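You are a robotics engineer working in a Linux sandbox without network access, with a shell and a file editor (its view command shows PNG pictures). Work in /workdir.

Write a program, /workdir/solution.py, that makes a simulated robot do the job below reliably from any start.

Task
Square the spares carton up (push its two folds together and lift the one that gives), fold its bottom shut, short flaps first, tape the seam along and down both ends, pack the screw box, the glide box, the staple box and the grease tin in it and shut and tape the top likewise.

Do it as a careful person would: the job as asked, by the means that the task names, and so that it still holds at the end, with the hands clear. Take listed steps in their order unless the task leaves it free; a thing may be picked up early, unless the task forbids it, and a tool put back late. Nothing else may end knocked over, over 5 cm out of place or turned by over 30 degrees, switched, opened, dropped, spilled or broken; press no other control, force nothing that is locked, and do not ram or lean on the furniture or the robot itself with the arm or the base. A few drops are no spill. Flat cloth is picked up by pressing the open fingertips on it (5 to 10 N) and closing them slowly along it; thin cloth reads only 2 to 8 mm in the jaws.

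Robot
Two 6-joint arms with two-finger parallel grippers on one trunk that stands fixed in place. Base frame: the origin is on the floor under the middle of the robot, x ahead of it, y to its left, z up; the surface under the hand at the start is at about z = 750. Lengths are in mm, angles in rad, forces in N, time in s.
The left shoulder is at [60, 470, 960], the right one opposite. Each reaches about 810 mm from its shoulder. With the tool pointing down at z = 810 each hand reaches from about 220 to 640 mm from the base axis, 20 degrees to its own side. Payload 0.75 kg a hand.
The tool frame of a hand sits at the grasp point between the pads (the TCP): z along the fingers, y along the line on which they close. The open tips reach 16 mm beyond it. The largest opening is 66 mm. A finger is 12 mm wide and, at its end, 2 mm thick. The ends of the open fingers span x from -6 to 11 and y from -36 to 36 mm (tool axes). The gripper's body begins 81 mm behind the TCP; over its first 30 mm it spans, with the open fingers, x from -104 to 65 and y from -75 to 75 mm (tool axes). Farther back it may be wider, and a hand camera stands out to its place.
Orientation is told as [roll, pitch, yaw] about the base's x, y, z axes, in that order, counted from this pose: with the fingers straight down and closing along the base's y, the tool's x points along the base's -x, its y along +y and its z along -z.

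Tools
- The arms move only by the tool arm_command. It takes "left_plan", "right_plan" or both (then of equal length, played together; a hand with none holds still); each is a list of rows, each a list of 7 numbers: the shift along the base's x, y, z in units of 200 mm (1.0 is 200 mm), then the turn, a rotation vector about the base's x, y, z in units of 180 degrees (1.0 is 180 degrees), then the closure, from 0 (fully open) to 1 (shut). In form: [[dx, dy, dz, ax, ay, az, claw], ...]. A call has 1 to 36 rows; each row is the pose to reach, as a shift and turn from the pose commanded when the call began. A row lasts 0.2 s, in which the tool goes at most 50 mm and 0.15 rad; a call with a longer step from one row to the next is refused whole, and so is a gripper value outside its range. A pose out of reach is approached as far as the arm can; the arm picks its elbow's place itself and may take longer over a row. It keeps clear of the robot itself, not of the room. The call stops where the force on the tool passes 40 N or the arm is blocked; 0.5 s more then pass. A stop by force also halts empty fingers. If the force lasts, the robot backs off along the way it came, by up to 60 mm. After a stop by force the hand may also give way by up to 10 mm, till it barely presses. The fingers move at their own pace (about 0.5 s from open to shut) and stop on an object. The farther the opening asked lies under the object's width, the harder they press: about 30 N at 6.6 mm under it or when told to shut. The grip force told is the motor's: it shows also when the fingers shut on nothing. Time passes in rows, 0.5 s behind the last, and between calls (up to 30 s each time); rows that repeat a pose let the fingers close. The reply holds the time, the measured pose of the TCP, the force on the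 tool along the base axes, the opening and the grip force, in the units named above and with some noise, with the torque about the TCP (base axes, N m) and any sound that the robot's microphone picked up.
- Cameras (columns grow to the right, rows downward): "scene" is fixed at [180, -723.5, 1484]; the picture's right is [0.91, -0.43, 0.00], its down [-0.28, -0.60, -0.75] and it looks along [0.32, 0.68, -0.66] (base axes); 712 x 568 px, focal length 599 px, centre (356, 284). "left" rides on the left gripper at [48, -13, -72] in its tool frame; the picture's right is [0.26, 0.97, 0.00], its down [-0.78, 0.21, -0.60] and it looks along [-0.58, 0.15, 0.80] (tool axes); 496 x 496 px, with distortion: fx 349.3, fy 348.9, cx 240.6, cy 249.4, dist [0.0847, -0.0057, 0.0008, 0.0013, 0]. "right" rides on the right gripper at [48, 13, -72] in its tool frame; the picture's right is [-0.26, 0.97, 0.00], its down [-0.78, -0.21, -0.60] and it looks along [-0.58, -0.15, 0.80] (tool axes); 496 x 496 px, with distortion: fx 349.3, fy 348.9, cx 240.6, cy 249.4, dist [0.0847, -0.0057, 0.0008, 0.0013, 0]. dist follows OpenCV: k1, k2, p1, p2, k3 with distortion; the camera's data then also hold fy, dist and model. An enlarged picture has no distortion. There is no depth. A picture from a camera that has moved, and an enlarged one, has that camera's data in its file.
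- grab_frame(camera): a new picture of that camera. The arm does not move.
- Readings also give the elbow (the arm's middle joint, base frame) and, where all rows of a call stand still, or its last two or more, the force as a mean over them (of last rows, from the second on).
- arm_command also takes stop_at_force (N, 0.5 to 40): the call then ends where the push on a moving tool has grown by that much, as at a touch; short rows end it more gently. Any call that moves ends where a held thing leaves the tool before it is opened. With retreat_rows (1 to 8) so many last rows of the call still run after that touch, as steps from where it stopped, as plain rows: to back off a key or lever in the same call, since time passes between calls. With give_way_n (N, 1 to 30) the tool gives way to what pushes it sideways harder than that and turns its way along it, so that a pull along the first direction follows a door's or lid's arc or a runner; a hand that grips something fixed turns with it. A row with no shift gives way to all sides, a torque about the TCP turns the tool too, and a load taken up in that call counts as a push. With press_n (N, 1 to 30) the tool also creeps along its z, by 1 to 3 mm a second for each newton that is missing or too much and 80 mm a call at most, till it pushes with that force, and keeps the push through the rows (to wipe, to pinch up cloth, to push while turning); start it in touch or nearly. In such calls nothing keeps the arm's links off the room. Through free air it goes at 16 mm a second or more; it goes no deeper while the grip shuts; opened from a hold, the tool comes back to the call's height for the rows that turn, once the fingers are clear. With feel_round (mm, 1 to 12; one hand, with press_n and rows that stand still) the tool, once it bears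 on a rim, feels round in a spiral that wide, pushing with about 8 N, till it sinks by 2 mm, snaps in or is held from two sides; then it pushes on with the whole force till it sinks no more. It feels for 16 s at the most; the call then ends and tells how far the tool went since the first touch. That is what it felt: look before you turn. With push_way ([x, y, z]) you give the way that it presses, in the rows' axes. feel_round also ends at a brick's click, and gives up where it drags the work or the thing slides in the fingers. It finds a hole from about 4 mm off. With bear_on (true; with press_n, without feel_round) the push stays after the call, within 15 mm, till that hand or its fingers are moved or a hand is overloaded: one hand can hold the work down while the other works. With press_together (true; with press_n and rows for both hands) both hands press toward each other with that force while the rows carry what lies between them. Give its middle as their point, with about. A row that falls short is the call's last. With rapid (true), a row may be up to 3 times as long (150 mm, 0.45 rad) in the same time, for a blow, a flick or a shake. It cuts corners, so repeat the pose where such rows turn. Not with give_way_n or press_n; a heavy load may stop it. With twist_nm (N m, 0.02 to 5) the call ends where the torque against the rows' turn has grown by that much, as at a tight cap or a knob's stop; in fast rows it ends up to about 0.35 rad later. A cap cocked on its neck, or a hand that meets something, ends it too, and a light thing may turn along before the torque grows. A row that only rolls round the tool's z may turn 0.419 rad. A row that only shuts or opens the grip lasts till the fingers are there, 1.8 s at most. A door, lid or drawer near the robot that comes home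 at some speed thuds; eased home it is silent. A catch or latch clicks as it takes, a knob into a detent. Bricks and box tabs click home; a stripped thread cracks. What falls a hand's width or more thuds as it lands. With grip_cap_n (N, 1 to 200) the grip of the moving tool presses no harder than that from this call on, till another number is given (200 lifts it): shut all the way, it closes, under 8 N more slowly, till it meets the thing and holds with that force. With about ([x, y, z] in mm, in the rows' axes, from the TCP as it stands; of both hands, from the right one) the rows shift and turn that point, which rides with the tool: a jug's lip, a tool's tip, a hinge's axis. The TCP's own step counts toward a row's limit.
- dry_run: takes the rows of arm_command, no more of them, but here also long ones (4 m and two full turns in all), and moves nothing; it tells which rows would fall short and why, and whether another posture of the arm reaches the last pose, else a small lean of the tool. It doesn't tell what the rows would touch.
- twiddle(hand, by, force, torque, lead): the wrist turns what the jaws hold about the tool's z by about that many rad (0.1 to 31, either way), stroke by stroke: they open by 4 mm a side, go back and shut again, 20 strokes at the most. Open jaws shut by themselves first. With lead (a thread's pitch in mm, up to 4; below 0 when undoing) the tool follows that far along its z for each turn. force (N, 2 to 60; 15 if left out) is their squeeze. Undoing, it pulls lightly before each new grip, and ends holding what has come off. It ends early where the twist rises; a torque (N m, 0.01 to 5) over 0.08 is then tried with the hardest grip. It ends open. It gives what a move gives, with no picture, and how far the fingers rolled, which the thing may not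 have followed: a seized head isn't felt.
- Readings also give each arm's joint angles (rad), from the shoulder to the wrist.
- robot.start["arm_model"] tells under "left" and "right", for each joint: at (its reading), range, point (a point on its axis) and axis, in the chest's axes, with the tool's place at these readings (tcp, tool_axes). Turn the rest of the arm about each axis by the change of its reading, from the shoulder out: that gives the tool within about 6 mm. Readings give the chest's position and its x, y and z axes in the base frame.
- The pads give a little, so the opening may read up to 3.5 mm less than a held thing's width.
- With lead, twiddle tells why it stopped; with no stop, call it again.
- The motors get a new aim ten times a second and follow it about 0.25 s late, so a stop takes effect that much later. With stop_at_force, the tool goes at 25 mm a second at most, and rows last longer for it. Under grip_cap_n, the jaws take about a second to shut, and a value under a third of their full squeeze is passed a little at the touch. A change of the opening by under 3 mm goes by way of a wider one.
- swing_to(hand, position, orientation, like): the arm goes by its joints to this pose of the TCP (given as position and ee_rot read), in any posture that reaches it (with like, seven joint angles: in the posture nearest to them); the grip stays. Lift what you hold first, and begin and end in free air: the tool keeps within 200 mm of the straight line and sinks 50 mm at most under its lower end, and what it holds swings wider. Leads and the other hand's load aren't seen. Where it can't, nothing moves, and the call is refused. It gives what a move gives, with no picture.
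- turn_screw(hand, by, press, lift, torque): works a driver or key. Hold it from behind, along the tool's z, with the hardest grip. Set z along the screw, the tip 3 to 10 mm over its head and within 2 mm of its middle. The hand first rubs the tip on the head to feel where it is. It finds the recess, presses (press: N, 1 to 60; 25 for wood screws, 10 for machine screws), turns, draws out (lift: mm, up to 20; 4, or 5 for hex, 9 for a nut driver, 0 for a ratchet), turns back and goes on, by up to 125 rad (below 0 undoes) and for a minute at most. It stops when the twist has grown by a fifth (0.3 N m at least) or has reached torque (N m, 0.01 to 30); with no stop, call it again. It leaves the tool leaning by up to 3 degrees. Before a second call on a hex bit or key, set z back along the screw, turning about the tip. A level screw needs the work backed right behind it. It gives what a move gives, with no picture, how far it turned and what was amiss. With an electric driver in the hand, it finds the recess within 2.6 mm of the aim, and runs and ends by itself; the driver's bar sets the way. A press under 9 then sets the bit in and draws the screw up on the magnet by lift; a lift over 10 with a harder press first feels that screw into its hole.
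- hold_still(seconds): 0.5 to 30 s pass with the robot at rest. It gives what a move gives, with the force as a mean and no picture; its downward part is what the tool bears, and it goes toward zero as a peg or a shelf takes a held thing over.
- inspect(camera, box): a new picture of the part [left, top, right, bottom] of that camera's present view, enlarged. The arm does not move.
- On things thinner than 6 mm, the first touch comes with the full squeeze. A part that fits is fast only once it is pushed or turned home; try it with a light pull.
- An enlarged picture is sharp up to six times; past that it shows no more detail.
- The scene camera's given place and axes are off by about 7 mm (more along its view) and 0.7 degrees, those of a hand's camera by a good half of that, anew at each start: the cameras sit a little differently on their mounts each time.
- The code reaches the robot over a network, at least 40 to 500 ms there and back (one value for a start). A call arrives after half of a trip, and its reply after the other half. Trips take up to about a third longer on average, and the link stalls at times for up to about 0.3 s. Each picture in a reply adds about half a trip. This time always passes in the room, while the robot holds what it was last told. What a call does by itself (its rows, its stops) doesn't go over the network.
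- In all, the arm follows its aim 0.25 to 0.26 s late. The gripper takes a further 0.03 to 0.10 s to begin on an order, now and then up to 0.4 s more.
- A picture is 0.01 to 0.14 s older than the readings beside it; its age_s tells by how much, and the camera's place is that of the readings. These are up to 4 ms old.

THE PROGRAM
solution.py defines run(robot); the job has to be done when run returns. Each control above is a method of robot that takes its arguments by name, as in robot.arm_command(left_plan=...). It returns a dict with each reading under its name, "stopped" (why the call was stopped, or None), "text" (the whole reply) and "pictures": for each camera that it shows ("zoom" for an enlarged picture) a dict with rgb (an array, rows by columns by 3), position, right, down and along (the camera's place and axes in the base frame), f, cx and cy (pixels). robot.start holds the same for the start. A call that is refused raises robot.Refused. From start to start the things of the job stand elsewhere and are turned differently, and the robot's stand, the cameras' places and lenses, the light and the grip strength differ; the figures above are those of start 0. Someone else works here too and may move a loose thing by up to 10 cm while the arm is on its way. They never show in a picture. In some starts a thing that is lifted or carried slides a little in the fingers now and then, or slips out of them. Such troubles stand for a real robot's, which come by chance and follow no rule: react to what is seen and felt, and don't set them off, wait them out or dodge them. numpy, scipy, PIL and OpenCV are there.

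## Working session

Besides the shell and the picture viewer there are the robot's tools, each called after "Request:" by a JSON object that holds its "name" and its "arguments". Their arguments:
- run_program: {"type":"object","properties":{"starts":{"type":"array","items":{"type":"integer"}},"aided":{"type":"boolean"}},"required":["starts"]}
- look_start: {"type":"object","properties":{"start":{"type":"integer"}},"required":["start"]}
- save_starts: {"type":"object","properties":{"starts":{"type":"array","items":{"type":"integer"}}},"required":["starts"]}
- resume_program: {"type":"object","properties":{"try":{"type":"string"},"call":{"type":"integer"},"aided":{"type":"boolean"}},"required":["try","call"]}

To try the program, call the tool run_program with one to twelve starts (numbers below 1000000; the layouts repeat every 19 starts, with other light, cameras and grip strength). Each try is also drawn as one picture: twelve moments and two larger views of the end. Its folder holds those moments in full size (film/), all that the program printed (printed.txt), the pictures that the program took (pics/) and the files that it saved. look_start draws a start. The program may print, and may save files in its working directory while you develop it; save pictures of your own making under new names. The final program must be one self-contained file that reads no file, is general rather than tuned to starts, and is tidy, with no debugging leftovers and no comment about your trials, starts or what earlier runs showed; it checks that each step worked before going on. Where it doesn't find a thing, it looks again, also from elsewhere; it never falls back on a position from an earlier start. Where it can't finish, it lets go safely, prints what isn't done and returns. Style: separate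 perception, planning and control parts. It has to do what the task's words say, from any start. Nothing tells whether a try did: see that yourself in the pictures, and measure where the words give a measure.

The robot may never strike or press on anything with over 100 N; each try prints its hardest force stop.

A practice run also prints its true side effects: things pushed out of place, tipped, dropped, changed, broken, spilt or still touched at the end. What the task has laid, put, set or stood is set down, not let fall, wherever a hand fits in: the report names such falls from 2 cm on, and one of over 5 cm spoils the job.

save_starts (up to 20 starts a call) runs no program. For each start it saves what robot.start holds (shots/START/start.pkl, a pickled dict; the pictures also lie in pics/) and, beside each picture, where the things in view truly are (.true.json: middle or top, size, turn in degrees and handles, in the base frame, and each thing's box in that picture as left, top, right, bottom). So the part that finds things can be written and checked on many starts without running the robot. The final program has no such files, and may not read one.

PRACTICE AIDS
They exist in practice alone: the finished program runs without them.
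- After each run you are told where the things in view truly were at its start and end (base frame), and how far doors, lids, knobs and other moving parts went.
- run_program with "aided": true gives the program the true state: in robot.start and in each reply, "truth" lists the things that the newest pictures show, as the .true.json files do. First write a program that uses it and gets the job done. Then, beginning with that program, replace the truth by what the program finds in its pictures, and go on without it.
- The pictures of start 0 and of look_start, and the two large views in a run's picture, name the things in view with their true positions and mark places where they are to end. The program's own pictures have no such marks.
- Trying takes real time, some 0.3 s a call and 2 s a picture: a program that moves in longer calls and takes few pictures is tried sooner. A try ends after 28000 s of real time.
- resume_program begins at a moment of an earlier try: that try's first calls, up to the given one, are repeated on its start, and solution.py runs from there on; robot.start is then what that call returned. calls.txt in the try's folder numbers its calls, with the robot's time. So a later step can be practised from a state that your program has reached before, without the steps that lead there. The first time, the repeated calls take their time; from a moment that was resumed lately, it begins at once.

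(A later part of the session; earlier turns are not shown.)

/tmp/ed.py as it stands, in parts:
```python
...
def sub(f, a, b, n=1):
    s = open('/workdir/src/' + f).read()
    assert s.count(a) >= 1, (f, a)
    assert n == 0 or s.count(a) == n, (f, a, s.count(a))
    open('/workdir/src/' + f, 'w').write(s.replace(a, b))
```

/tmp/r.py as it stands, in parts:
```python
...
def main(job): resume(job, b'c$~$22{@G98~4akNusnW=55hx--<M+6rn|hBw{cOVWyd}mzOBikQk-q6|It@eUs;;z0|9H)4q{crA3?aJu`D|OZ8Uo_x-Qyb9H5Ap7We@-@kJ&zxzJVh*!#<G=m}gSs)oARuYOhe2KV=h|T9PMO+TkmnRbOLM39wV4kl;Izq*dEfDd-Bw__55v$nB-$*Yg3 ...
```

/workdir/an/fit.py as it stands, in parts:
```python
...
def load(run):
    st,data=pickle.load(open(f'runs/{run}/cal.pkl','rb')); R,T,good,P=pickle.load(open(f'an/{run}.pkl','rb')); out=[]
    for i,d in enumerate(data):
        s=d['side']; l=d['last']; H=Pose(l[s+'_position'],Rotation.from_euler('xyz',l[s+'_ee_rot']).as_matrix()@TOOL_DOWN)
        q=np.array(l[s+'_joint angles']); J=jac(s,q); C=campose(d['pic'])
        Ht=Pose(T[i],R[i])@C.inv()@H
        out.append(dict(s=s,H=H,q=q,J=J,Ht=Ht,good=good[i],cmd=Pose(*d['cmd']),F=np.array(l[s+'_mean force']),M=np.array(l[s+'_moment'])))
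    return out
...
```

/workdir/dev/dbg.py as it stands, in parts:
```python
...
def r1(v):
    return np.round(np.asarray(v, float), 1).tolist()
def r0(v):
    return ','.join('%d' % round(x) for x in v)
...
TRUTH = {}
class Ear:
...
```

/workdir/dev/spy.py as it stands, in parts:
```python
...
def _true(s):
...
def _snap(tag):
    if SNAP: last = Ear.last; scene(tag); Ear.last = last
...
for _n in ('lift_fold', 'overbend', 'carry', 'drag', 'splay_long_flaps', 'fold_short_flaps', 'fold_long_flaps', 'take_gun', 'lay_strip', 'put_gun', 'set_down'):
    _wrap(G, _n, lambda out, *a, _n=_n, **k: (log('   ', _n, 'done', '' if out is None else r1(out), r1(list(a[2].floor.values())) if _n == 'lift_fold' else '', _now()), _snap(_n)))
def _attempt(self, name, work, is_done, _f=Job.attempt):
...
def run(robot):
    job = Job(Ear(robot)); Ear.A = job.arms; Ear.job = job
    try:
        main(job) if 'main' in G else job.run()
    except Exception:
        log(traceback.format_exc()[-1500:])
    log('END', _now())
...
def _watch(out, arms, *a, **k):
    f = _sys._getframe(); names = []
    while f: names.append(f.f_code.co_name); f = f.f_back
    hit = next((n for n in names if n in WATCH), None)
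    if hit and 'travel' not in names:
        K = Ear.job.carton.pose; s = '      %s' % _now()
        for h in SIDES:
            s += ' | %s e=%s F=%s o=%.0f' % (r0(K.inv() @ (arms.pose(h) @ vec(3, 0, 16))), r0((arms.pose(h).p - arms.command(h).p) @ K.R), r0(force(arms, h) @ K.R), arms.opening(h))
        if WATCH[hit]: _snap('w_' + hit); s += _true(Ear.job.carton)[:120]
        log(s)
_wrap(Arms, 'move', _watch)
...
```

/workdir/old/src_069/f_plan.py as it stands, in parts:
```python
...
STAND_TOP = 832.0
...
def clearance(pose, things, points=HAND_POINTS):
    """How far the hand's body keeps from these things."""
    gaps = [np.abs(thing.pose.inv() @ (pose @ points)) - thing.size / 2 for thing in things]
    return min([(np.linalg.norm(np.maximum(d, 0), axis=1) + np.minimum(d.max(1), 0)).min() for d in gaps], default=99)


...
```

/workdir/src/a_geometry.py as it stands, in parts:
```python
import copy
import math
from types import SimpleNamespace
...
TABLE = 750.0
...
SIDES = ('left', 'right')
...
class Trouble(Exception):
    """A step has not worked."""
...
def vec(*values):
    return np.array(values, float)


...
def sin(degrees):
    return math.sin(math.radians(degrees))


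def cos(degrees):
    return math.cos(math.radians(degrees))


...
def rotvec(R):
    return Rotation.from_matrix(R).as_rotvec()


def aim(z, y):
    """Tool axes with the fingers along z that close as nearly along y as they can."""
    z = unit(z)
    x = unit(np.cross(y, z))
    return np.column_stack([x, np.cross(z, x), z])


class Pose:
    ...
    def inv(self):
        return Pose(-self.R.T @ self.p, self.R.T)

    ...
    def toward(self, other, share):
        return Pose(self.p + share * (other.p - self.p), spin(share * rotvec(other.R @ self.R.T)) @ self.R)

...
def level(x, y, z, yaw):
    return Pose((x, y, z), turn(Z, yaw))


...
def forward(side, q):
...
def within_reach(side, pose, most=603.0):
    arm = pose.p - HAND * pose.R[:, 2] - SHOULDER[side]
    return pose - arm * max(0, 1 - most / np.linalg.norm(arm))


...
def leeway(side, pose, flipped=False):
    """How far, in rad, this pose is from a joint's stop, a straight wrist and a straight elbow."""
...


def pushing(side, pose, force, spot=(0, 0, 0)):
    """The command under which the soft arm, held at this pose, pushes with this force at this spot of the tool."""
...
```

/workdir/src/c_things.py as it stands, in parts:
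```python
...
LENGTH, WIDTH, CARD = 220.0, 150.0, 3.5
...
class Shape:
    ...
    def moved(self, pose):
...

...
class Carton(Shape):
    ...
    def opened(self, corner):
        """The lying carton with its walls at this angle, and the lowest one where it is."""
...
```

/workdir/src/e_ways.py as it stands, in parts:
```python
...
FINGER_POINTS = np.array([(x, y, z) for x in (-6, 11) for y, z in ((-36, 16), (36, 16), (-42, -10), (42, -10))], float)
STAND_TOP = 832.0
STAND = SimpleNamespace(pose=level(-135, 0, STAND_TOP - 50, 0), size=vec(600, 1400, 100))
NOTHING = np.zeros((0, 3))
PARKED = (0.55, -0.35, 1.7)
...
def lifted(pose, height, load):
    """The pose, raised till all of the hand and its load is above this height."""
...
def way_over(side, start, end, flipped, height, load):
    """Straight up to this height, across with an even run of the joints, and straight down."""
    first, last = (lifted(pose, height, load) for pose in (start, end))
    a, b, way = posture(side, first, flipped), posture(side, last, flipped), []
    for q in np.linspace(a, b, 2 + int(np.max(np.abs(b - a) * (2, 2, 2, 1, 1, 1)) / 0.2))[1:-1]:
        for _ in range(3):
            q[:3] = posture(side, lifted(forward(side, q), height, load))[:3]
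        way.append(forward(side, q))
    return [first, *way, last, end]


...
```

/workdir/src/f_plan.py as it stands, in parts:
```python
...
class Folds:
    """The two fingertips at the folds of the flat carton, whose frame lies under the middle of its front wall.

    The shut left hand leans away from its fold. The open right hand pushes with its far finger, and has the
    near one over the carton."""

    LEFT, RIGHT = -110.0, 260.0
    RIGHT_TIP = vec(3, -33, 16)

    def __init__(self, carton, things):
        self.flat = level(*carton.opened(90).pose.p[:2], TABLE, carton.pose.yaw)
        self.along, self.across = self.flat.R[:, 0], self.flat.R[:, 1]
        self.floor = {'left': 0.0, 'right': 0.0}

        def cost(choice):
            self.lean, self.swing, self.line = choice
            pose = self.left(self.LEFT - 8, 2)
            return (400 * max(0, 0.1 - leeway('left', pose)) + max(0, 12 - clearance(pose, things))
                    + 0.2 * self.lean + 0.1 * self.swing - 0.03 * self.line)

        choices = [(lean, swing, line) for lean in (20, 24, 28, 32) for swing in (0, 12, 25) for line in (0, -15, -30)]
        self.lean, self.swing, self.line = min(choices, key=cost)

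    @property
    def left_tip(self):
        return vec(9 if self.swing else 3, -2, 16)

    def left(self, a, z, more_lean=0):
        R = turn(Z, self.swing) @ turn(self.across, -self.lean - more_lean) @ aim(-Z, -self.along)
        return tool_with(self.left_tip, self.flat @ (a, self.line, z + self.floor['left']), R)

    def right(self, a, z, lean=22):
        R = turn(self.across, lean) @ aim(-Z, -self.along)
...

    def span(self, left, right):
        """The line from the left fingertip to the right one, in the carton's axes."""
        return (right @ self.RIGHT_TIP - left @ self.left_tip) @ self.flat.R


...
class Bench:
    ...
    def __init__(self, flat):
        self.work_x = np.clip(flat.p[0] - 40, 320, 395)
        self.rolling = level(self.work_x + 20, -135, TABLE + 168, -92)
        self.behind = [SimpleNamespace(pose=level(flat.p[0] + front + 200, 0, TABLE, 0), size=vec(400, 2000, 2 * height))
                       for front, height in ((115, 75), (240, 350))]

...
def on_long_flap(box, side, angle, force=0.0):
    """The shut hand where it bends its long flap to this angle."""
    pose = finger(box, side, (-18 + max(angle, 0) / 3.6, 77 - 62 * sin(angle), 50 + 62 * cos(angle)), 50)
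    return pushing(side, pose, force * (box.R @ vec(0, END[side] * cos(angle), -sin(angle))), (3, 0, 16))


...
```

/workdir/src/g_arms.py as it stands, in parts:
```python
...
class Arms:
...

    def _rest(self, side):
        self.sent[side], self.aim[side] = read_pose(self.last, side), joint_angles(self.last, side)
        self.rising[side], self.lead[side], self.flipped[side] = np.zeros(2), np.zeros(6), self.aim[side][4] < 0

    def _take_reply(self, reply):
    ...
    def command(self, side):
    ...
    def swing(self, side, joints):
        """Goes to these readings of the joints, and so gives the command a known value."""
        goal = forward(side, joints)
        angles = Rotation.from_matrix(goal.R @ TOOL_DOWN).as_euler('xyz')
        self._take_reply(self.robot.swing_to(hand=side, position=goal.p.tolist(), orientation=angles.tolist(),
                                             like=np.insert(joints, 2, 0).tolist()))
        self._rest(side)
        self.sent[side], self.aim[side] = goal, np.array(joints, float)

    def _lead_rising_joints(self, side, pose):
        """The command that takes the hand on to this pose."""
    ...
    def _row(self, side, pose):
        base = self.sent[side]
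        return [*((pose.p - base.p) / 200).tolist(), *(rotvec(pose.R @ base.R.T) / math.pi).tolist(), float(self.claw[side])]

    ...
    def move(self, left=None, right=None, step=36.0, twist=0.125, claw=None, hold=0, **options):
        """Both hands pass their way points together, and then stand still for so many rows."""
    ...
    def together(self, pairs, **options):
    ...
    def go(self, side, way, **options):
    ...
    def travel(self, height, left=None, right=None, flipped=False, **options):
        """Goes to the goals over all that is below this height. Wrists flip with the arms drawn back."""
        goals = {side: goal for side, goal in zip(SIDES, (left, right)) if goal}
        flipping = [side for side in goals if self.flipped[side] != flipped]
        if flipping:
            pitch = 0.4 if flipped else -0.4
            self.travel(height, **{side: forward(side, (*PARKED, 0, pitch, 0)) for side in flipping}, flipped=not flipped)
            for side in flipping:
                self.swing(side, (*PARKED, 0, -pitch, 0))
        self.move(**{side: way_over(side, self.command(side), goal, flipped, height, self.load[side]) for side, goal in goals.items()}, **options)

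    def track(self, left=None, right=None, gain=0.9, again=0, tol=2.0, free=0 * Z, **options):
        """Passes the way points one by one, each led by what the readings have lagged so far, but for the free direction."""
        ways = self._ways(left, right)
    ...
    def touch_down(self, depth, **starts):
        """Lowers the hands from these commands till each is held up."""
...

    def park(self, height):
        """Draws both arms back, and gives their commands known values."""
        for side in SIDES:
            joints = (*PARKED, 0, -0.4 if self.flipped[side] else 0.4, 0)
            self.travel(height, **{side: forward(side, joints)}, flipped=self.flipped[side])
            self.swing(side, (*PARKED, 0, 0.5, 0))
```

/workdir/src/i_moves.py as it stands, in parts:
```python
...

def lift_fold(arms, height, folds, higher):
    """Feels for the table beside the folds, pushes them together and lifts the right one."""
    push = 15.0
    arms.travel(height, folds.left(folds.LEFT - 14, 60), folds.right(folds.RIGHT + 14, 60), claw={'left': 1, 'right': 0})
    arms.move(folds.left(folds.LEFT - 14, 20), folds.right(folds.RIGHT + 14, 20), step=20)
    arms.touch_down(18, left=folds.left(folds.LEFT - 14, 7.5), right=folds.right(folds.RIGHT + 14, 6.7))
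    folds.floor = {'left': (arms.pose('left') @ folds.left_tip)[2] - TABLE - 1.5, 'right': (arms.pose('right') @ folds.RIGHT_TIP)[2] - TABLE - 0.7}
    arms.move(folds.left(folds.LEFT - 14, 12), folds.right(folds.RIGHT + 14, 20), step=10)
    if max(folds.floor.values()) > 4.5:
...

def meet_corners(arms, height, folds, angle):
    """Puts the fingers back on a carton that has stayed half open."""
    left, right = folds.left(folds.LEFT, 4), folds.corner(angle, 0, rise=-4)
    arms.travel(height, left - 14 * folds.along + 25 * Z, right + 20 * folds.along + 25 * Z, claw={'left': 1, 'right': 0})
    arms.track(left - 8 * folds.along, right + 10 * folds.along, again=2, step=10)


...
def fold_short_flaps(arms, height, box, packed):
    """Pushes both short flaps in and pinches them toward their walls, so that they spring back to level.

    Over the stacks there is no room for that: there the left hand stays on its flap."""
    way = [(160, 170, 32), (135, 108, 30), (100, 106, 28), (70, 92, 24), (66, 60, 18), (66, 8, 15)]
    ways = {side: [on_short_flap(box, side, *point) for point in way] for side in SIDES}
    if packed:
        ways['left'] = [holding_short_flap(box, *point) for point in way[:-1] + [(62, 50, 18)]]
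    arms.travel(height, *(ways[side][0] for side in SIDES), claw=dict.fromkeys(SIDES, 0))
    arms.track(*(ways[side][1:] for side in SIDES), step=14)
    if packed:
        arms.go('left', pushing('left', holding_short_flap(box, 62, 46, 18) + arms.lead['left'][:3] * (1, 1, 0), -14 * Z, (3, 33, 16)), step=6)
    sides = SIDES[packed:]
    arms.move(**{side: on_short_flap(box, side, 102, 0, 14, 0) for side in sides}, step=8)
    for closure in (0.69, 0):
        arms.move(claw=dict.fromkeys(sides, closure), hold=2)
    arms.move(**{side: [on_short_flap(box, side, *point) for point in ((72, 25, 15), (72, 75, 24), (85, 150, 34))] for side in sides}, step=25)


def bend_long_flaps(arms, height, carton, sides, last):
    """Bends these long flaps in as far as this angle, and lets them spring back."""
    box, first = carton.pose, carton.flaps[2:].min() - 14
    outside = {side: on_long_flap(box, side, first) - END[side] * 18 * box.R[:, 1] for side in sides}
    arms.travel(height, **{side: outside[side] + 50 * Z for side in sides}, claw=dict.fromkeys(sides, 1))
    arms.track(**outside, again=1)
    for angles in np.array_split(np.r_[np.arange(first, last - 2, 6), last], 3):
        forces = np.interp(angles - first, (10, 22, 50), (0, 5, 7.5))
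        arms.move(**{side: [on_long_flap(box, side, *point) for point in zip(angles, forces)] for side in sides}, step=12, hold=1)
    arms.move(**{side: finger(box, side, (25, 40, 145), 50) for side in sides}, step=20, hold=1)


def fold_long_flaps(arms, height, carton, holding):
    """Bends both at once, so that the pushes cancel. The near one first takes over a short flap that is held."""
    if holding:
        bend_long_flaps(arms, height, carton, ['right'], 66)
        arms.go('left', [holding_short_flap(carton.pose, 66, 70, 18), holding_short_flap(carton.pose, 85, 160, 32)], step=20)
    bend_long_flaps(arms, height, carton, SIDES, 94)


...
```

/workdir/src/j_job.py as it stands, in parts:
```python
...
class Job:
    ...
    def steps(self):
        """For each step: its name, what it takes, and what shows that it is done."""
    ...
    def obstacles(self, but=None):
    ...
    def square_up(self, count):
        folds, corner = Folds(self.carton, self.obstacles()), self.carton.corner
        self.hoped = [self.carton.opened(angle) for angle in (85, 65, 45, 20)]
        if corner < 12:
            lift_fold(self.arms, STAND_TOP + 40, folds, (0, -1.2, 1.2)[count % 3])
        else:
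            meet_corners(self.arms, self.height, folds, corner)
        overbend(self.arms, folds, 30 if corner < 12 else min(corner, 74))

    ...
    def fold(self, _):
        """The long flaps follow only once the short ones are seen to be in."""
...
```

```bash
cd /workdir && cat ed.py && cat > /tmp/e.py <<'E'
from ed import sub
sub('src/f_plan.py','''    near one over the carton."""

    LEFT, RIGHT = -110.0, 260.0
    RIGHT_TIP = vec(3, -33, 16)

    def __init__(self, carton, things):
        self.flat = level(*carton.opened(90).pose.p[:2], TABLE, carton.pose.yaw)
        self.along, self.across = self.flat.R[:, 0], self.flat.R[:, 1]
        self.floor = {'left': 0.0, 'right': 0.0}

        def cost(choice):
            self.lean, self.swing, self.line = choice
            pose = self.left(self.LEFT - 8, 2)
            return (400 * max(0, 0.1 - leeway('left', pose)) + max(0, 12 - clearance(pose, things))
                    + 0.2 * self.lean + 0.1 * self.swing - 0.03 * self.line)

        choices = [(lean, swing, line) for lean in (20, 24, 28, 32) for swing in (0, 12, 25) for line in (0, -15, -30)]
        self.lean, self.swing, self.line = min(choices, key=cost)

    @property
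    def left_tip(self):''','''    near one over the carton. Goal is where the carton is slid to before it is opened."""

    LEFT, RIGHT = -110.0, 260.0
    RIGHT_TIP = vec(3, -33, 16)

    def __init__(self, carton, free_x, things):
        self.flat = level(*carton.opened(90).pose.p[:2], TABLE, carton.pose.yaw)
        self.goal = level(free_x, self.flat.p[1], TABLE, -90)
        self.floor = {'left': 0.0, 'right': 0.0}

        def cost(choice):
            self.lean, self.swing, self.line = choice
            poses = [frame @ self.flat.inv() @ self.left(self.LEFT - 8, 2) for frame in (self.flat, self.goal)]
            return (sum(200 * max(0, 0.1 - leeway('left', pose)) + max(0, 12 - clearance(pose, things)) for pose in poses)
                    + 0.2 * self.lean + 0.1 * self.swing - 0.03 * self.line)

        choices = [(lean, swing, line) for lean in (20, 24, 28, 32) for swing in (0, 12, 25) for line in (0, -15, -30)]
        self.lean, self.swing, self.line = min(choices, key=cost)

    @property
    def along(self):
        return self.flat.R[:, 0]

    @property
    def across(self):
        return self.flat.R[:, 1]

    @property
    def left_tip(self):''')
sub('src/f_plan.py','''    def span(self, left, right):''','''    def pinching(self, left, right, force, rise=0.0, frame=None):
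        """The commands by which hands that touch the folds in these poses of the carton's frame push, and lift the right fold."""
        frame, shorter = frame or self.flat, WIDTH - math.sqrt(WIDTH ** 2 - rise ** 2)
        return (pushing('left', frame @ left, frame.R @ vec(force, 0, -force / 10), self.left_tip),
                pushing('right', frame @ (right + vec(-shorter, 0, rise)), -force * frame.R[:, 0], self.RIGHT_TIP))

    def span(self, left, right):''')
sub('src/f_plan.py','''        self.work_x = np.clip(flat.p[0] - 40, 320, 395)
''','''        self.free_x = max(flat.p[0] - 38, 312)
        self.work_x = np.clip(self.free_x, 320, 395)
''')
s=open('src/i_moves.py').read()
a=s.index('def lift_fold'); b=s.index('def meet_corners')
s=s[:a]+'''def meet_folds(arms, height, folds, higher):
    """Feels for the table beside the folds, and sets the fingertips at their hinges. Gives the commands in the carton's frame."""
    arms.travel(height, folds.left(folds.LEFT - 14, 60), folds.right(folds.RIGHT + 14, 60), claw={'left': 1, 'right': 0})
    arms.move(folds.left(folds.LEFT - 14, 20), folds.right(folds.RIGHT + 14, 20), step=20)
    arms.touch_down(18, left=folds.left(folds.LEFT - 14, 7.5), right=folds.right(folds.RIGHT + 14, 6.7))
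    folds.floor = {'left': (arms.pose('left') @ folds.left_tip)[2] - TABLE - 1.5, 'right': (arms.pose('right') @ folds.RIGHT_TIP)[2] - TABLE - 0.7}
    arms.move(folds.left(folds.LEFT - 14, 12), folds.right(folds.RIGHT + 14, 20), step=10)
    if max(folds.floor.values()) > 4.5:
        raise Trouble('a finger has come down on something other than the table')
    arms.track(folds.left(folds.LEFT - 7, 2.8), folds.right(folds.RIGHT + 7, 9 + higher), again=4, tol=0.9, gain=0.7, step=5)
    arms.move(arms.command('left') + 7 * folds.along, arms.command('right') - 7 * folds.along, step=3)
    return [folds.flat.inv() @ arms.command(side) for side in SIDES]


def lift_fold(arms, folds, left, right):
    """Pushes the folds together, slides the carton clear of what stands behind it, and lifts the right fold."""
    push = 15.0
    arms.together([folds.pinching(left, right, force) for force in np.linspace(0, 9, 5)], step=8, hold=1)
    arms.together([folds.pinching(left, right, 9, 0, folds.flat.toward(folds.goal, share) + rise * Z)
                   for share, rise in ((0.1, 2), (0.4, 3), (0.7, 3), (1, 2), (1, 0))], step=7)
    folds.flat = folds.goal
    arms.together([folds.pinching(left, right, force) for force in (11, 13, push)], step=8, hold=2)
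    flat = folds.span(arms.pose('left'), arms.pose('right'))
    if flat[0] > folds.RIGHT - folds.LEFT - 12:
        arms.together([folds.pinching(left, right, push, rise) for rise in (3, 6, 9, 12, 16, 22, 30, 38, 46, 54, 62)], step=9, hold=1)
        change = folds.span(arms.pose('left'), arms.pose('right')) - flat
        if change[2] > 52 and -8 < change[0] + WIDTH - math.sqrt(max(WIDTH ** 2 - (change[2] + 5) ** 2, 0)) < 4.5:
            return
        arms.together([folds.pinching(left, right, push, rise) for rise in (30, 8)], step=9)
    arms.together([folds.pinching(left, right, force) for force in (push / 2, 0)]
                  + [(folds.flat @ (left + vec(-15, 0, 5)), folds.flat @ (right + vec(15, 0, 5)))], step=9)
    raise Trouble('the fold has not given')


'''+s[b:]
open('src/i_moves.py','w').write(s)
sub('src/j_job.py','''        folds, corner = Folds(self.carton, self.obstacles()), self.carton.corner
        self.hoped = [self.carton.opened(angle) for angle in (85, 65, 45, 20)]
        if corner < 12:
            lift_fold(self.arms, STAND_TOP + 40, folds, (0, -1.2, 1.2)[count % 3])
        else:
            meet_corners(self.arms, self.height, folds, corner)
''','''        folds, corner = Folds(self.carton, self.bench.free_x, self.obstacles()), self.carton.corner
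        self.hoped = [self.carton.opened(angle) for angle in (85, 65, 45, 20)]
        if corner < 12:
            hands = meet_folds(self.arms, STAND_TOP + 40, folds, (0, -1.2, 1.2)[count % 3])
            self.hoped = [self.carton.opened(90).moved(folds.goal).opened(angle) for angle in (85, 65, 45, 20, 2)]
            lift_fold(self.arms, folds, *hands)
        else:
            meet_corners(self.arms, self.height, folds, corner)
''')
# rows rounded; resync after a stop
sub('src/g_arms.py','''        return [*((pose.p - base.p) / 200).tolist(), *(rotvec(pose.R @ base.R.T) / math.pi).tolist(), float(self.claw[side])]''',
'''        return np.round(np.r_[(pose.p - base.p) / 200, rotvec(pose.R @ base.R.T) / math.pi, self.claw[side]], 8).tolist()''')
sub('src/g_arms.py','''        self.claw, self.load, self.heard = dict.fromkeys(SIDES, 0.0), dict.fromkeys(SIDES, NOTHING), \'\'''','''        self.claw, self.load = dict.fromkeys(SIDES, 0.0), dict.fromkeys(SIDES, NOTHING)''')
sub('src/g_arms.py','''        self.heard += ' '.join(line for line in reply['text'].split('\\n') if line.startswith('heard'))
''','')
E
./py /tmp/e.py; grep -n "heard" src/*.py; grep -h -B1 -A1 swing runs/076_start0/calls.txt | head -30
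```

```text
import re
def sub(f, a, b, n=1):
    s = open('/workdir/src/' + f).read()
    assert s.count(a) >= 1, (f, a)
    assert n == 0 or s.count(a) == n, (f, a, s.count(a))
    open('/workdir/src/' + f, 'w').write(s.replace(a, b))
src/g_arms.py:14:        self.claw, self.load, self.heard = dict.fromkeys(SIDES, 0.0), dict.fromkeys(SIDES, NOTHING), ''
src/g_arms.py:24:        self.heard += ' '.join(line for line in reply['text'].split('\n') if line.startswith('heard'))
1 2.3 s swing_to
2 4.6 s swing_to
3 6.1 s arm_command
--
59 130.2 s arm_command
60 131.9 s swing_to
61 133.6 s swing_to
62 138.7 s arm_command
--
72 164.6 s arm_command
73 166.3 s swing_to
74 168.0 s swing_to
75 173.3 s arm_command
--
78 179.5 s arm_command
79 181.2 s swing_to
80 182.9 s swing_to
81 188.7 s arm_command
--
90 208.2 s arm_command
91 210.0 s swing_to
92 211.7 s swing_to
93 217.0 s arm_command
--
108 241.1 s arm_command
109 242.0 s swing_to
110 246.3 s arm_command
111 247.3 s swing_to
112 252.6 s arm_command
--Traceback (most recent call last):
  File "/tmp/e.py", line 2, in <module>
    sub('src/f_plan.py','''    near one over the carton."""
    ~~~^^^^^^^^^^^^^^^^^^^^^^^^^^^^^^^^^^^^^^^^^^^^^^^^^^^^
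    
    
    ...<45 lines>...
        @property
        ^^^^^^^^^
        def left_tip(self):''')
        ^^^^^^^^^^^^^^^^^^^^^^^
  File "/tmp/ed.py", line 3, in sub
    s = open('/workdir/src/' + f).read()
        ~~~~^^^^^^^^^^^^^^^^^^^^^
FileNotFoundError: [Errno 2] No such file or directory: '/workdir/src/src/f_plan.py'
```

```bash
cd /workdir && sed -i "s#sub('src/#sub('#" /tmp/e.py && cat >> /tmp/e.py <<'E'
sub('g_arms.py','''        self.claw, self.load = dict.fromkeys(SIDES, 0.0), dict.fromkeys(SIDES, NOTHING)''','''        self.claw, self.load, self.astray = dict.fromkeys(SIDES, 0.0), dict.fromkeys(SIDES, NOTHING), set()''')
sub('g_arms.py','''    def _rest(self, side):
''','''    def _rest(self, side):
        """Takes the readings for the command, which is then known only roughly."""
        self.astray.add(side)
''')
sub('g_arms.py','''        self.sent[side], self.aim[side] = goal, np.array(joints, float)
''','''        self.sent[side], self.aim[side] = goal, np.array(joints, float)
        self.astray.remove(side)
''')
sub('g_arms.py','''                self.swing(side, (*PARKED, 0, -pitch, 0))
''','''                self.swing(side, (*PARKED, 0, -pitch, 0))
        for side in sorted(self.astray & set(goals)):
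            self.go(side, within_reach(side, lifted(self.command(side), height + 15, self.load[side]), 580))
            self.swing(side, self.aim[side])
''')
s=open('src/g_arms.py').read(); a=s.index('    def park(')
open('src/g_arms.py','w').write(s[:a]+'''    def park(self, height):
        for side in SIDES:
            self.travel(height, **{side: forward(side, (*PARKED, 0, 0.5, 0))})


''')
sub('e_ways.py','''    first, last = (lifted(pose, height, load) for pose in (start, end))
''','''    first, last = (within_reach(side, lifted(pose, height, load), 598) for pose in (start, end))
''')
sub('a_geometry.py','import copy\n','import contextlib\nimport copy\n')
sub('i_moves.py','''    for closure in (0.69, 0):
        arms.move(claw=dict.fromkeys(sides, closure), hold=2)
''','''    for closure in (0.68, 0.68, 0):
        with contextlib.suppress(Slip):  # a flap that slides on a pad is taken for a thing that was held
            arms.move(claw=dict.fromkeys(sides, closure))
''')
sub('i_moves.py','''    for angles in np.array_split(np.r_[np.arange(first, last - 2, 6), last], 3):
        forces = np.interp(angles - first, (10, 22, 50), (0, 5, 7.5))
        arms.move(**{side: [on_long_flap(box, side, *point) for point in zip(angles, forces)] for side in sides}, step=12, hold=1)
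''','''    across, leads = box.R[:, 1], dict.fromkeys(sides, 0.0)
    for angle in np.r_[np.arange(first + 4, last - 4, 7), last]:
        force = np.interp(angle - first, (10, 22, 40), (0, 5, 6.5))
        arms.move(**{side: on_long_flap(box + leads[side] * across, side, angle, force) for side in sides}, step=12)
        for side in sides:
            leads[side] += 0.7 * cos(angle) * (on_long_flap(box, side, angle) @ FINGERTIP - arms.pose(side) @ FINGERTIP) @ across
''')
sub('i_moves.py','SIDES, 94)','SIDES, 88)')
sub('f_plan.py','77 - 62 * sin(angle), 50 + 62 * cos(angle)), 50)','77 - 58 * sin(angle), 50 + 58 * cos(angle)), 50)')
for f in ('f_plan.py','i_moves.py'): sub(f,'(3, 0, 16))','FINGERTIP)',0)
sub('e_ways.py','STAND_TOP = 832.0','FINGERTIP = vec(3, 0, 16)\nSTAND_TOP = 832.0')
E
./py /tmp/e.py; grep -n "3, 0, 16" src/*.py; python3 - <<'E'
s=open('/workdir/dev/spy.py').read()
s=s.replace("r1(list(a[2].floor.values())) if _n == 'lift_fold'","r1(list(a[1].floor.values())) if _n == 'lift_fold'")
s=s.replace('''        main(job) if 'main' in G else job.run()''','''        if 'main' not in G and 'STEPS' in G: steps = job.steps()[:STEPS]; job.steps = lambda: list(steps)
        main(job) if 'main' in G else job.run()''')
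s=s.replace("    job.run()\nJob.TRIES","    job.arms.astray = set(getattr(job.arms, 'astray', ()))\n    job.run()\nJob.TRIES")
s=s.replace('''        if WATCH[hit]: _snap('w_' + hit); s += _true(Ear.job.carton)[:120]''','''        if WATCH[hit]:
            _snap('w_' + hit); s += ' || ' + ' '.join('%s%.0f(%s)' % (''.join(w[0] for w in n.split()), t['now'], r0(K.inv() @ vec(*t['centre']))) for n, t in TRUTH.items() if n in WATCH.get('parts', ()))''')
s=s.replace("hit = next((n for n in names if n in WATCH), None)","hit = next((n for n in names if n in WATCH and n != 'parts'), None)")
open('/workdir/dev/spy.py','w').write(s)
E
cat > /tmp/w.py <<'E'
STEPS=5
WATCH={'bend_long_flaps':1,'lift_fold':0,'parts':('back bottom flap','front bottom flap','back top flap','front top flap','left wall')}
E
./b.sh dev/spy.py /tmp/w.py && echo built
```

```text
src/e_ways.py:10:FINGERTIP = vec(3, 0, 16)
src/f_plan.py:70:    EDGE, LEAN = vec(-3, 0, 16), 32
built
```

Request:
{"name": "run_program", "arguments": {"starts": [13,15,0,2], "aided": true}}

```text
start 13: the program ran to its end; ended at 366 s after 201 calls; force stops 0; side effects: none; picture: runs/077_start13/film.png
truly, at the start (base frame, mm): spares carton middle [434.0, -67.0, 752.0], turned -83.0 degrees; screw box middle [504.0, 346.0, 771.0], turned 114.0 degrees; spares carton inside top [392.0, -72.0, 828.0], turned -83.0 degrees; glide box middle [372.0, 388.0, 781.0], turned 114.0 degrees; staple box middle [465.0, 429.0, 768.0], turned 114.0 degrees; grease tin middle [409.0, 304.0, 774.0], turned 114.0 degrees; spares carton left bottom flap middle [348.0, -43.0, 758.0], turned to 0.0 degrees (shut 90.0, open 0.0); spares carton front bottom flap middle [348.0, -78.0, 752.0], turned to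 0.0 degrees (shut 90.0, open 0.0); spares carton left wall middle [429.0, -32.0, 758.0], turned to 2.0 degrees (shut 90.0, open 0.0); spares carton left top flap middle [511.0, -22.0, 758.0], turned to 0.0 degrees (shut 90.0, open 0.0); spares carton front top flap middle [520.0, -56.0, 752.0], turned to 0.0 degrees (shut 90.0, open 0.0); spares carton back bottom flap middle [367.0, -227.0, 761.0], turned to 0.0 degrees (shut 90.0, open 0.0); spares carton back wall middle [453.0, -216.0, 761.0], turned to 178.0 degrees (shut 90.0, open 0.0); spares carton back top flap middle [538.0, -205.0, 761.0], turned to 0.0 degrees (shut 90.0, open 0.0); picking tray middle [438.0, 367.0, 757.0], turned 114.0 degrees; screw middle [636.0, 74.0, 821.0], turned -90.0 degrees
truly, at the end (base frame, mm): spares carton middle [392.0, -195.0, 874.0], turned -34.0 degrees; screw box middle [504.0, 346.0, 771.0], turned 114.0 degrees; spares carton inside top [435.0, -131.0, 916.0], turned -34.0 degrees; glide box middle [372.0, 388.0, 781.0], turned 114.0 degrees; staple box middle [465.0, 429.0, 768.0], turned 114.0 degrees; grease tin middle [409.0, 304.0, 774.0], turned 114.0 degrees; spares carton front bottom flap middle [409.0, -170.0, 946.0], turned to 50.7 degrees (shut 90.0, open 0.0); spares carton back bottom flap middle [459.0, -91.0, 946.0], turned to 51.8 degrees (shut 90.0, open 0.0); spares carton right bottom flap middle [495.0, -172.0, 918.0], turned to 89.7 degrees (shut 90.0, open 0.0); spares carton left bottom flap middle [373.0, -89.0, 918.0], turned to 89.7 degrees (shut 90.0, open 0.0); spares carton right wall middle [527.0, -192.0, 874.0], turned to 91.1 degrees (shut 90.0, open 0.0); spares carton back wall middle [475.0, -66.0, 874.0], turned to 88.9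 degrees (shut 90.0, open 0.0); spares carton left wall middle [341.0, -68.0, 874.0], turned to 91.1 degrees (shut 90.0, open 0.0)
truly, parts that move: spares carton left bottom flap turns from 90 (shut) to 0 (open) degrees: 0 at the start, 0 to 157.8 on the way, 89.7 at the end; spares carton front bottom flap turns from 90 (shut) to 0 (open) degrees: 0 at the start, 0 to 90.4 on the way, 50.7 at the end; spares carton left wall turns from 90 (shut) to 0 (open) degrees: 2 at the start, 2 to 135 on the way, 91.1 at the end; spares carton left top flap turns from 90 (shut) to 0 (open) degrees: 0 at the start, 0 to 0 on the way, 0 at the end; spares carton front top flap turns from 90 (shut) to 0 (open) degrees: 0 at the start, -7.5 to 0.9 on the way, -0.5 at the end; spares carton back bottom flap turns from 90 (shut) to 0 (open) degrees: 0 at the start, 0 to 90.4 on the way, 51.8 at the end; spares carton back wall turns from 90 (shut) to 0 (open) degrees: 178 at the start, 45 to 178 on the way, 88.9 at the end; spares carton back top flap turns from 90 (shut) to 0 (open) degrees: 0 at the start, -0.1 to 10.9 on the way, 1.7 at the end
The carton is packed, shut and taped.

start 15: the program ran to its end; ended at 348 s after 158 calls; force stops 0; side effects: none; picture: runs/077_start15/film.png
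truly, at the start (base frame, mm): spares carton middle [362.0, -162.0, 752.0], turned -89.0 degrees; screw box middle [354.0, 271.0, 771.0], turned -167.0 degrees; spares carton inside top [320.0, -164.0, 828.0], turned -89.0 degrees; glide box middle [288.0, 149.0, 781.0], turned -167.0 degrees; staple box middle [265.0, 248.0, 768.0], turned -167.0 degrees; grease tin middle [378.0, 170.0, 774.0], turned -167.0 degrees; picking tray middle [321.0, 210.0, 757.0], turned -167.0 degrees; spares carton left wall middle [361.0, -127.0, 758.0], turned to 2.0 degrees (shut 90.0, open 0.0); spares carton back wall middle [366.0, -312.0, 761.0], turned to 178.0 degrees (shut 90.0, open 0.0); spares carton front top flap middle [448.0, -160.0, 752.0], turned to 0.0 degrees (shut 90.0, open 0.0); spares carton left top flap middle [443.0, -125.0, 758.0], turned to 0.0 degrees (shut 90.0, open 0.0); spares carton front bottom flap middle [276.0, -165.0, 752.0], turned to 0.0 degrees (shut 90.0, open 0.0); spares carton left bottom flap middle [278.0, -129.0, 758.0], turned to 0.0 degrees (shut 90.0, open 0.0); spares carton back top flap middle [452.0, -310.0, 761.0], turned to 0.0 degrees (shut 90.0, open 0.0); spares carton back bottom flap middle [279.0, -315.0, 761.0], turned to 0.0 degrees (shut 90.0, open 0.0); spares carton right wall middle [367.0, -348.0, 754.0], turned to 2.0 degrees (shut 90.0, open 0.0)
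truly, at the end (base frame, mm): spares carton middle [277.0, -215.0, 874.0], turned -36.0 degrees; staple box middle [265.0, 248.0, 768.0], turned -167.0 degrees; spares carton front bottom flap middle [294.0, -191.0, 946.0], turned to 50.7 degrees (shut 90.0, open 0.0); spares carton back bottom flap middle [349.0, -115.0, 946.0], turned to 51.6 degrees (shut 90.0, open 0.0); spares carton right bottom flap middle [381.0, -197.0, 918.0], turned to 89.7 degrees (shut 90.0, open 0.0); spares carton right wall middle [412.0, -219.0, 874.0], turned to 90.5 degrees (shut 90.0, open 0.0); spares carton left bottom flap middle [263.0, -109.0, 920.0], turned to 87.9 degrees (shut 90.0, open 0.0); spares carton back wall middle [367.0, -91.0, 874.0], turned to 89.5 degrees (shut 90.0, open 0.0); carton leaflet middle [670.0, -260.0, 963.0], turned -90.0 degrees
truly, parts that move: spares carton left wall turns from 90 (shut) to 0 (open) degrees: 2 at the start, 2 to 135 on the way, 90.5 at the end; spares carton back wall turns from 90 (shut) to 0 (open) degrees: 178 at the start, 45 to 178 on the way, 89.5 at the end; spares carton front top flap turns from 90 (shut) to 0 (open) degrees: 0 at the start, -1.2 to 0.7 on the way, 0 at the end; spares carton left top flap turns from 90 (shut) to 0 (open) degrees: 0 at the start, 0 to 0 on the way, 0 at the end; spares carton front bottom flap turns from 90 (shut) to 0 (open) degrees: 0 at the start, 0 to 90.4 on the way, 50.7 at the end; spares carton left bottom flap turns from 90 (shut) to 0 (open) degrees: 0 at the start, 0 to 155.7 on the way, 87.9 at the end; spares carton back top flap turns from 90 (shut) to 0 (open) degrees: 0 at the start, 0 to 4.4 on the way, 2.1 at the end; spares carton back bottom flap turns from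 90 (shut) to 0 (open) degrees: 0 at the start, 0 to 90.4 on the way, 51.6 at the end
The carton is packed, shut and taped.

start 0: the program ran to its end; ended at 319 s after 197 calls; force stops 0; side effects: none; picture: runs/077_start0/film.png
truly, at the start (base frame, mm): spares carton middle [442.0, -150.0, 752.0], turned -101.0 degrees; screw box middle [449.0, 157.0, 771.0], turned 64.0 degrees; spares carton inside top [401.0, -142.0, 828.0], turned -101.0 degrees; glide box middle [397.0, 285.0, 781.0], turned 64.0 degrees; staple box middle [488.0, 240.0, 768.0], turned 64.0 degrees; grease tin middle [356.0, 203.0, 774.0], turned 64.0 degrees; spares carton left bottom flap middle [368.0, -100.0, 758.0], turned to 0.0 degrees (shut 90.0, open 0.0); spares carton front bottom flap middle [357.0, -133.0, 752.0], turned to 0.0 degrees (shut 90.0, open 0.0); spares carton left wall middle [449.0, -115.0, 758.0], turned to 2.0 degrees (shut 90.0, open 0.0); spares carton back bottom flap middle [329.0, -280.0, 761.0], turned to 0.0 degrees (shut 90.0, open 0.0); spares carton left top flap middle [530.0, -131.0, 758.0], turned to 0.0 degrees (shut 90.0, open 0.0); spares carton back wall middle [413.0, -297.0, 761.0], turned to 178.0 degrees (shut 90.0, open 0.0); spares carton front top flap middle [527.0, -166.0, 752.0], turned to 0.0 degrees (shut 90.0, open 0.0); spares carton right bottom flap middle [326.0, -316.0, 754.0], turned to -0.0 degrees (shut 90.0, open 0.0); picking tray middle [423.0, 221.0, 757.0], turned 64.0 degrees; spares carton right wall middle [407.0, -332.0, 754.0], turned to 2.0 degrees (shut 90.0, open 0.0)
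truly, at the end (base frame, mm): spares carton middle [391.0, -181.0, 874.0], turned -33.0 degrees; screw box middle [449.0, 157.0, 771.0], turned 64.0 degrees; glide box middle [397.0, 285.0, 781.0], turned 64.0 degrees; staple box middle [488.0, 240.0, 768.0], turned 64.0 degrees; grease tin middle [356.0, 203.0, 774.0], turned 64.0 degrees; spares carton front bottom flap middle [407.0, -157.0, 948.0], turned to 47.8 degrees (shut 90.0, open 0.0); spares carton back bottom flap middle [460.0, -76.0, 947.0], turned to 49.2 degrees (shut 90.0, open 0.0); spares carton right bottom flap middle [495.0, -157.0, 920.0], turned to 87.4 degrees (shut 90.0, open 0.0); spares carton left bottom flap middle [372.0, -76.0, 920.0], turned to 86.9 degrees (shut 90.0, open 0.0); spares carton right wall middle [527.0, -178.0, 874.0], turned to 89.9 degrees (shut 90.0, open 0.0); spares carton back wall middle [475.0, -52.0, 874.0], turned to 90.1 degrees (shut 90.0, open 0.0); spares carton left wall middle [340.0, -55.0, 874.0], turned to 89.9 degrees (shut 90.0, open 0.0)
truly, parts that move: spares carton left bottom flap turns from 90 (shut) to 0 (open) degrees: 0 at the start, 0 to 157.8 on the way, 86.9 at the end; spares carton front bottom flap turns from 90 (shut) to 0 (open) degrees: 0 at the start, -0.1 to 90.3 on the way, 47.8 at the end; spares carton left wall turns from 90 (shut) to 0 (open) degrees: 2 at the start, 2 to 135 on the way, 89.9 at the end; spares carton back bottom flap turns from 90 (shut) to 0 (open) degrees: 0 at the start, -0.5 to 90.3 on the way, 49.2 at the end; spares carton left top flap turns from 90 (shut) to 0 (open) degrees: 0 at the start, 0 to 0 on the way, 0 at the end; spares carton back wall turns from 90 (shut) to 0 (open) degrees: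 178 at the start, 45 to 178 on the way, 90.1 at the end; spares carton front top flap turns from 90 (shut) to 0 (open) degrees: 0 at the start, -6.1 to 1.3 on the way, -0.1 at the end; spares carton right bottom flap turns from 90 (shut) to 0 (open) degrees: -0 at the start, -0 to 159 on the way, 87.4 at the end
The carton is packed, shut and taped.

start 2: the program ran to its end; ended at 405 s after 221 calls; force stops 0; side effects: none; picture: runs/077_start2/film.png
truly, at the start (base frame, mm): spares carton middle [341.0, 27.0, 752.0], turned -91.0 degrees; screw box middle [327.0, 243.0, 771.0], turned -12.0 degrees; spares carton inside top [298.0, 28.0, 828.0], turned -91.0 degrees; glide box middle [438.0, 326.0, 781.0], turned -12.0 degrees; staple box middle [417.0, 226.0, 768.0], turned -12.0 degrees; grease tin middle [348.0, 345.0, 774.0], turned -12.0 degrees; spares carton left wall middle [341.0, 62.0, 758.0], turned to 2.0 degrees (shut 90.0, open 0.0); spares carton left top flap middle [424.0, 60.0, 758.0], turned to 0.0 degrees (shut 90.0, open 0.0); spares carton front top flap middle [427.0, 25.0, 752.0], turned to 0.0 degrees (shut 90.0, open 0.0); spares carton left bottom flap middle [259.0, 64.0, 758.0], turned to 0.0 degrees (shut 90.0, open 0.0); spares carton front bottom flap middle [254.0, 29.0, 752.0], turned to 0.0 degrees (shut 90.0, open 0.0); spares carton back wall middle [337.0, -123.0, 761.0], turned to 178.0 degrees (shut 90.0, open 0.0); spares carton back top flap middle [424.0, -125.0, 761.0], turned to 0.0 degrees (shut 90.0, open 0.0); spares carton back bottom flap middle [251.0, -121.0, 761.0], turned to 0.0 degrees (shut 90.0, open 0.0); screw middle [586.0, 124.0, 821.0], turned -90.0 degrees; picking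 tray middle [382.0, 284.0, 757.0], turned -12.0 degrees
truly, at the end (base frame, mm): spares carton middle [277.0, -199.0, 874.0], turned -46.0 degrees; screw box middle [327.0, 243.0, 771.0], turned -12.0 degrees; spares carton inside top [333.0, -146.0, 916.0], turned -46.0 degrees; glide box middle [438.0, 326.0, 781.0], turned -12.0 degrees; staple box middle [417.0, 226.0, 768.0], turned -12.0 degrees; grease tin middle [348.0, 345.0, 774.0], turned -12.0 degrees; spares carton front bottom flap middle [298.0, -179.0, 948.0], turned to 48.1 degrees (shut 90.0, open 0.0); spares carton back bottom flap middle [368.0, -114.0, 946.0], turned to 51.1 degrees (shut 90.0, open 0.0); spares carton right bottom flap middle [384.0, -199.0, 919.0], turned to 89.4 degrees (shut 90.0, open 0.0); spares carton right wall middle [411.0, -227.0, 874.0], turned to 89.6 degrees (shut 90.0, open 0.0); spares carton left bottom flap middle [282.0, -93.0, 920.0], turned to 87.9 degrees (shut 90.0, open 0.0); spares carton back wall middle [389.0, -94.0, 874.0], turned to 90.4 degrees (shut 90.0, open 0.0)
truly, parts that move: spares carton left wall turns from 90 (shut) to 0 (open) degrees: 2 at the start, 2 to 135 on the way, 89.6 at the end; spares carton left top flap turns from 90 (shut) to 0 (open) degrees: 0 at the start, 0 to 0 on the way, 0 at the end; spares carton front top flap turns from 90 (shut) to 0 (open) degrees: 0 at the start, -8.5 to 1.7 on the way, 1 at the end; spares carton left bottom flap turns from 90 (shut) to 0 (open) degrees: 0 at the start, 0 to 159 on the way, 87.9 at the end; spares carton front bottom flap turns from 90 (shut) to 0 (open) degrees: 0 at the start, 0 to 90.5 on the way, 48.1 at the end; spares carton back wall turns from 90 (shut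) to 0 (open) degrees: 178 at the start, 45 to 178 on the way, 90.4 at the end; spares carton back top flap turns from 90 (shut) to 0 (open) degrees: 0 at the start, 0 to 9.2 on the way, 1.8 at the end; spares carton back bottom flap turns from 90 (shut) to 0 (open) degrees: 0 at the start, 0 to 90.5 on the way, 51.1 at the end
The carton is packed, shut and taped.
```

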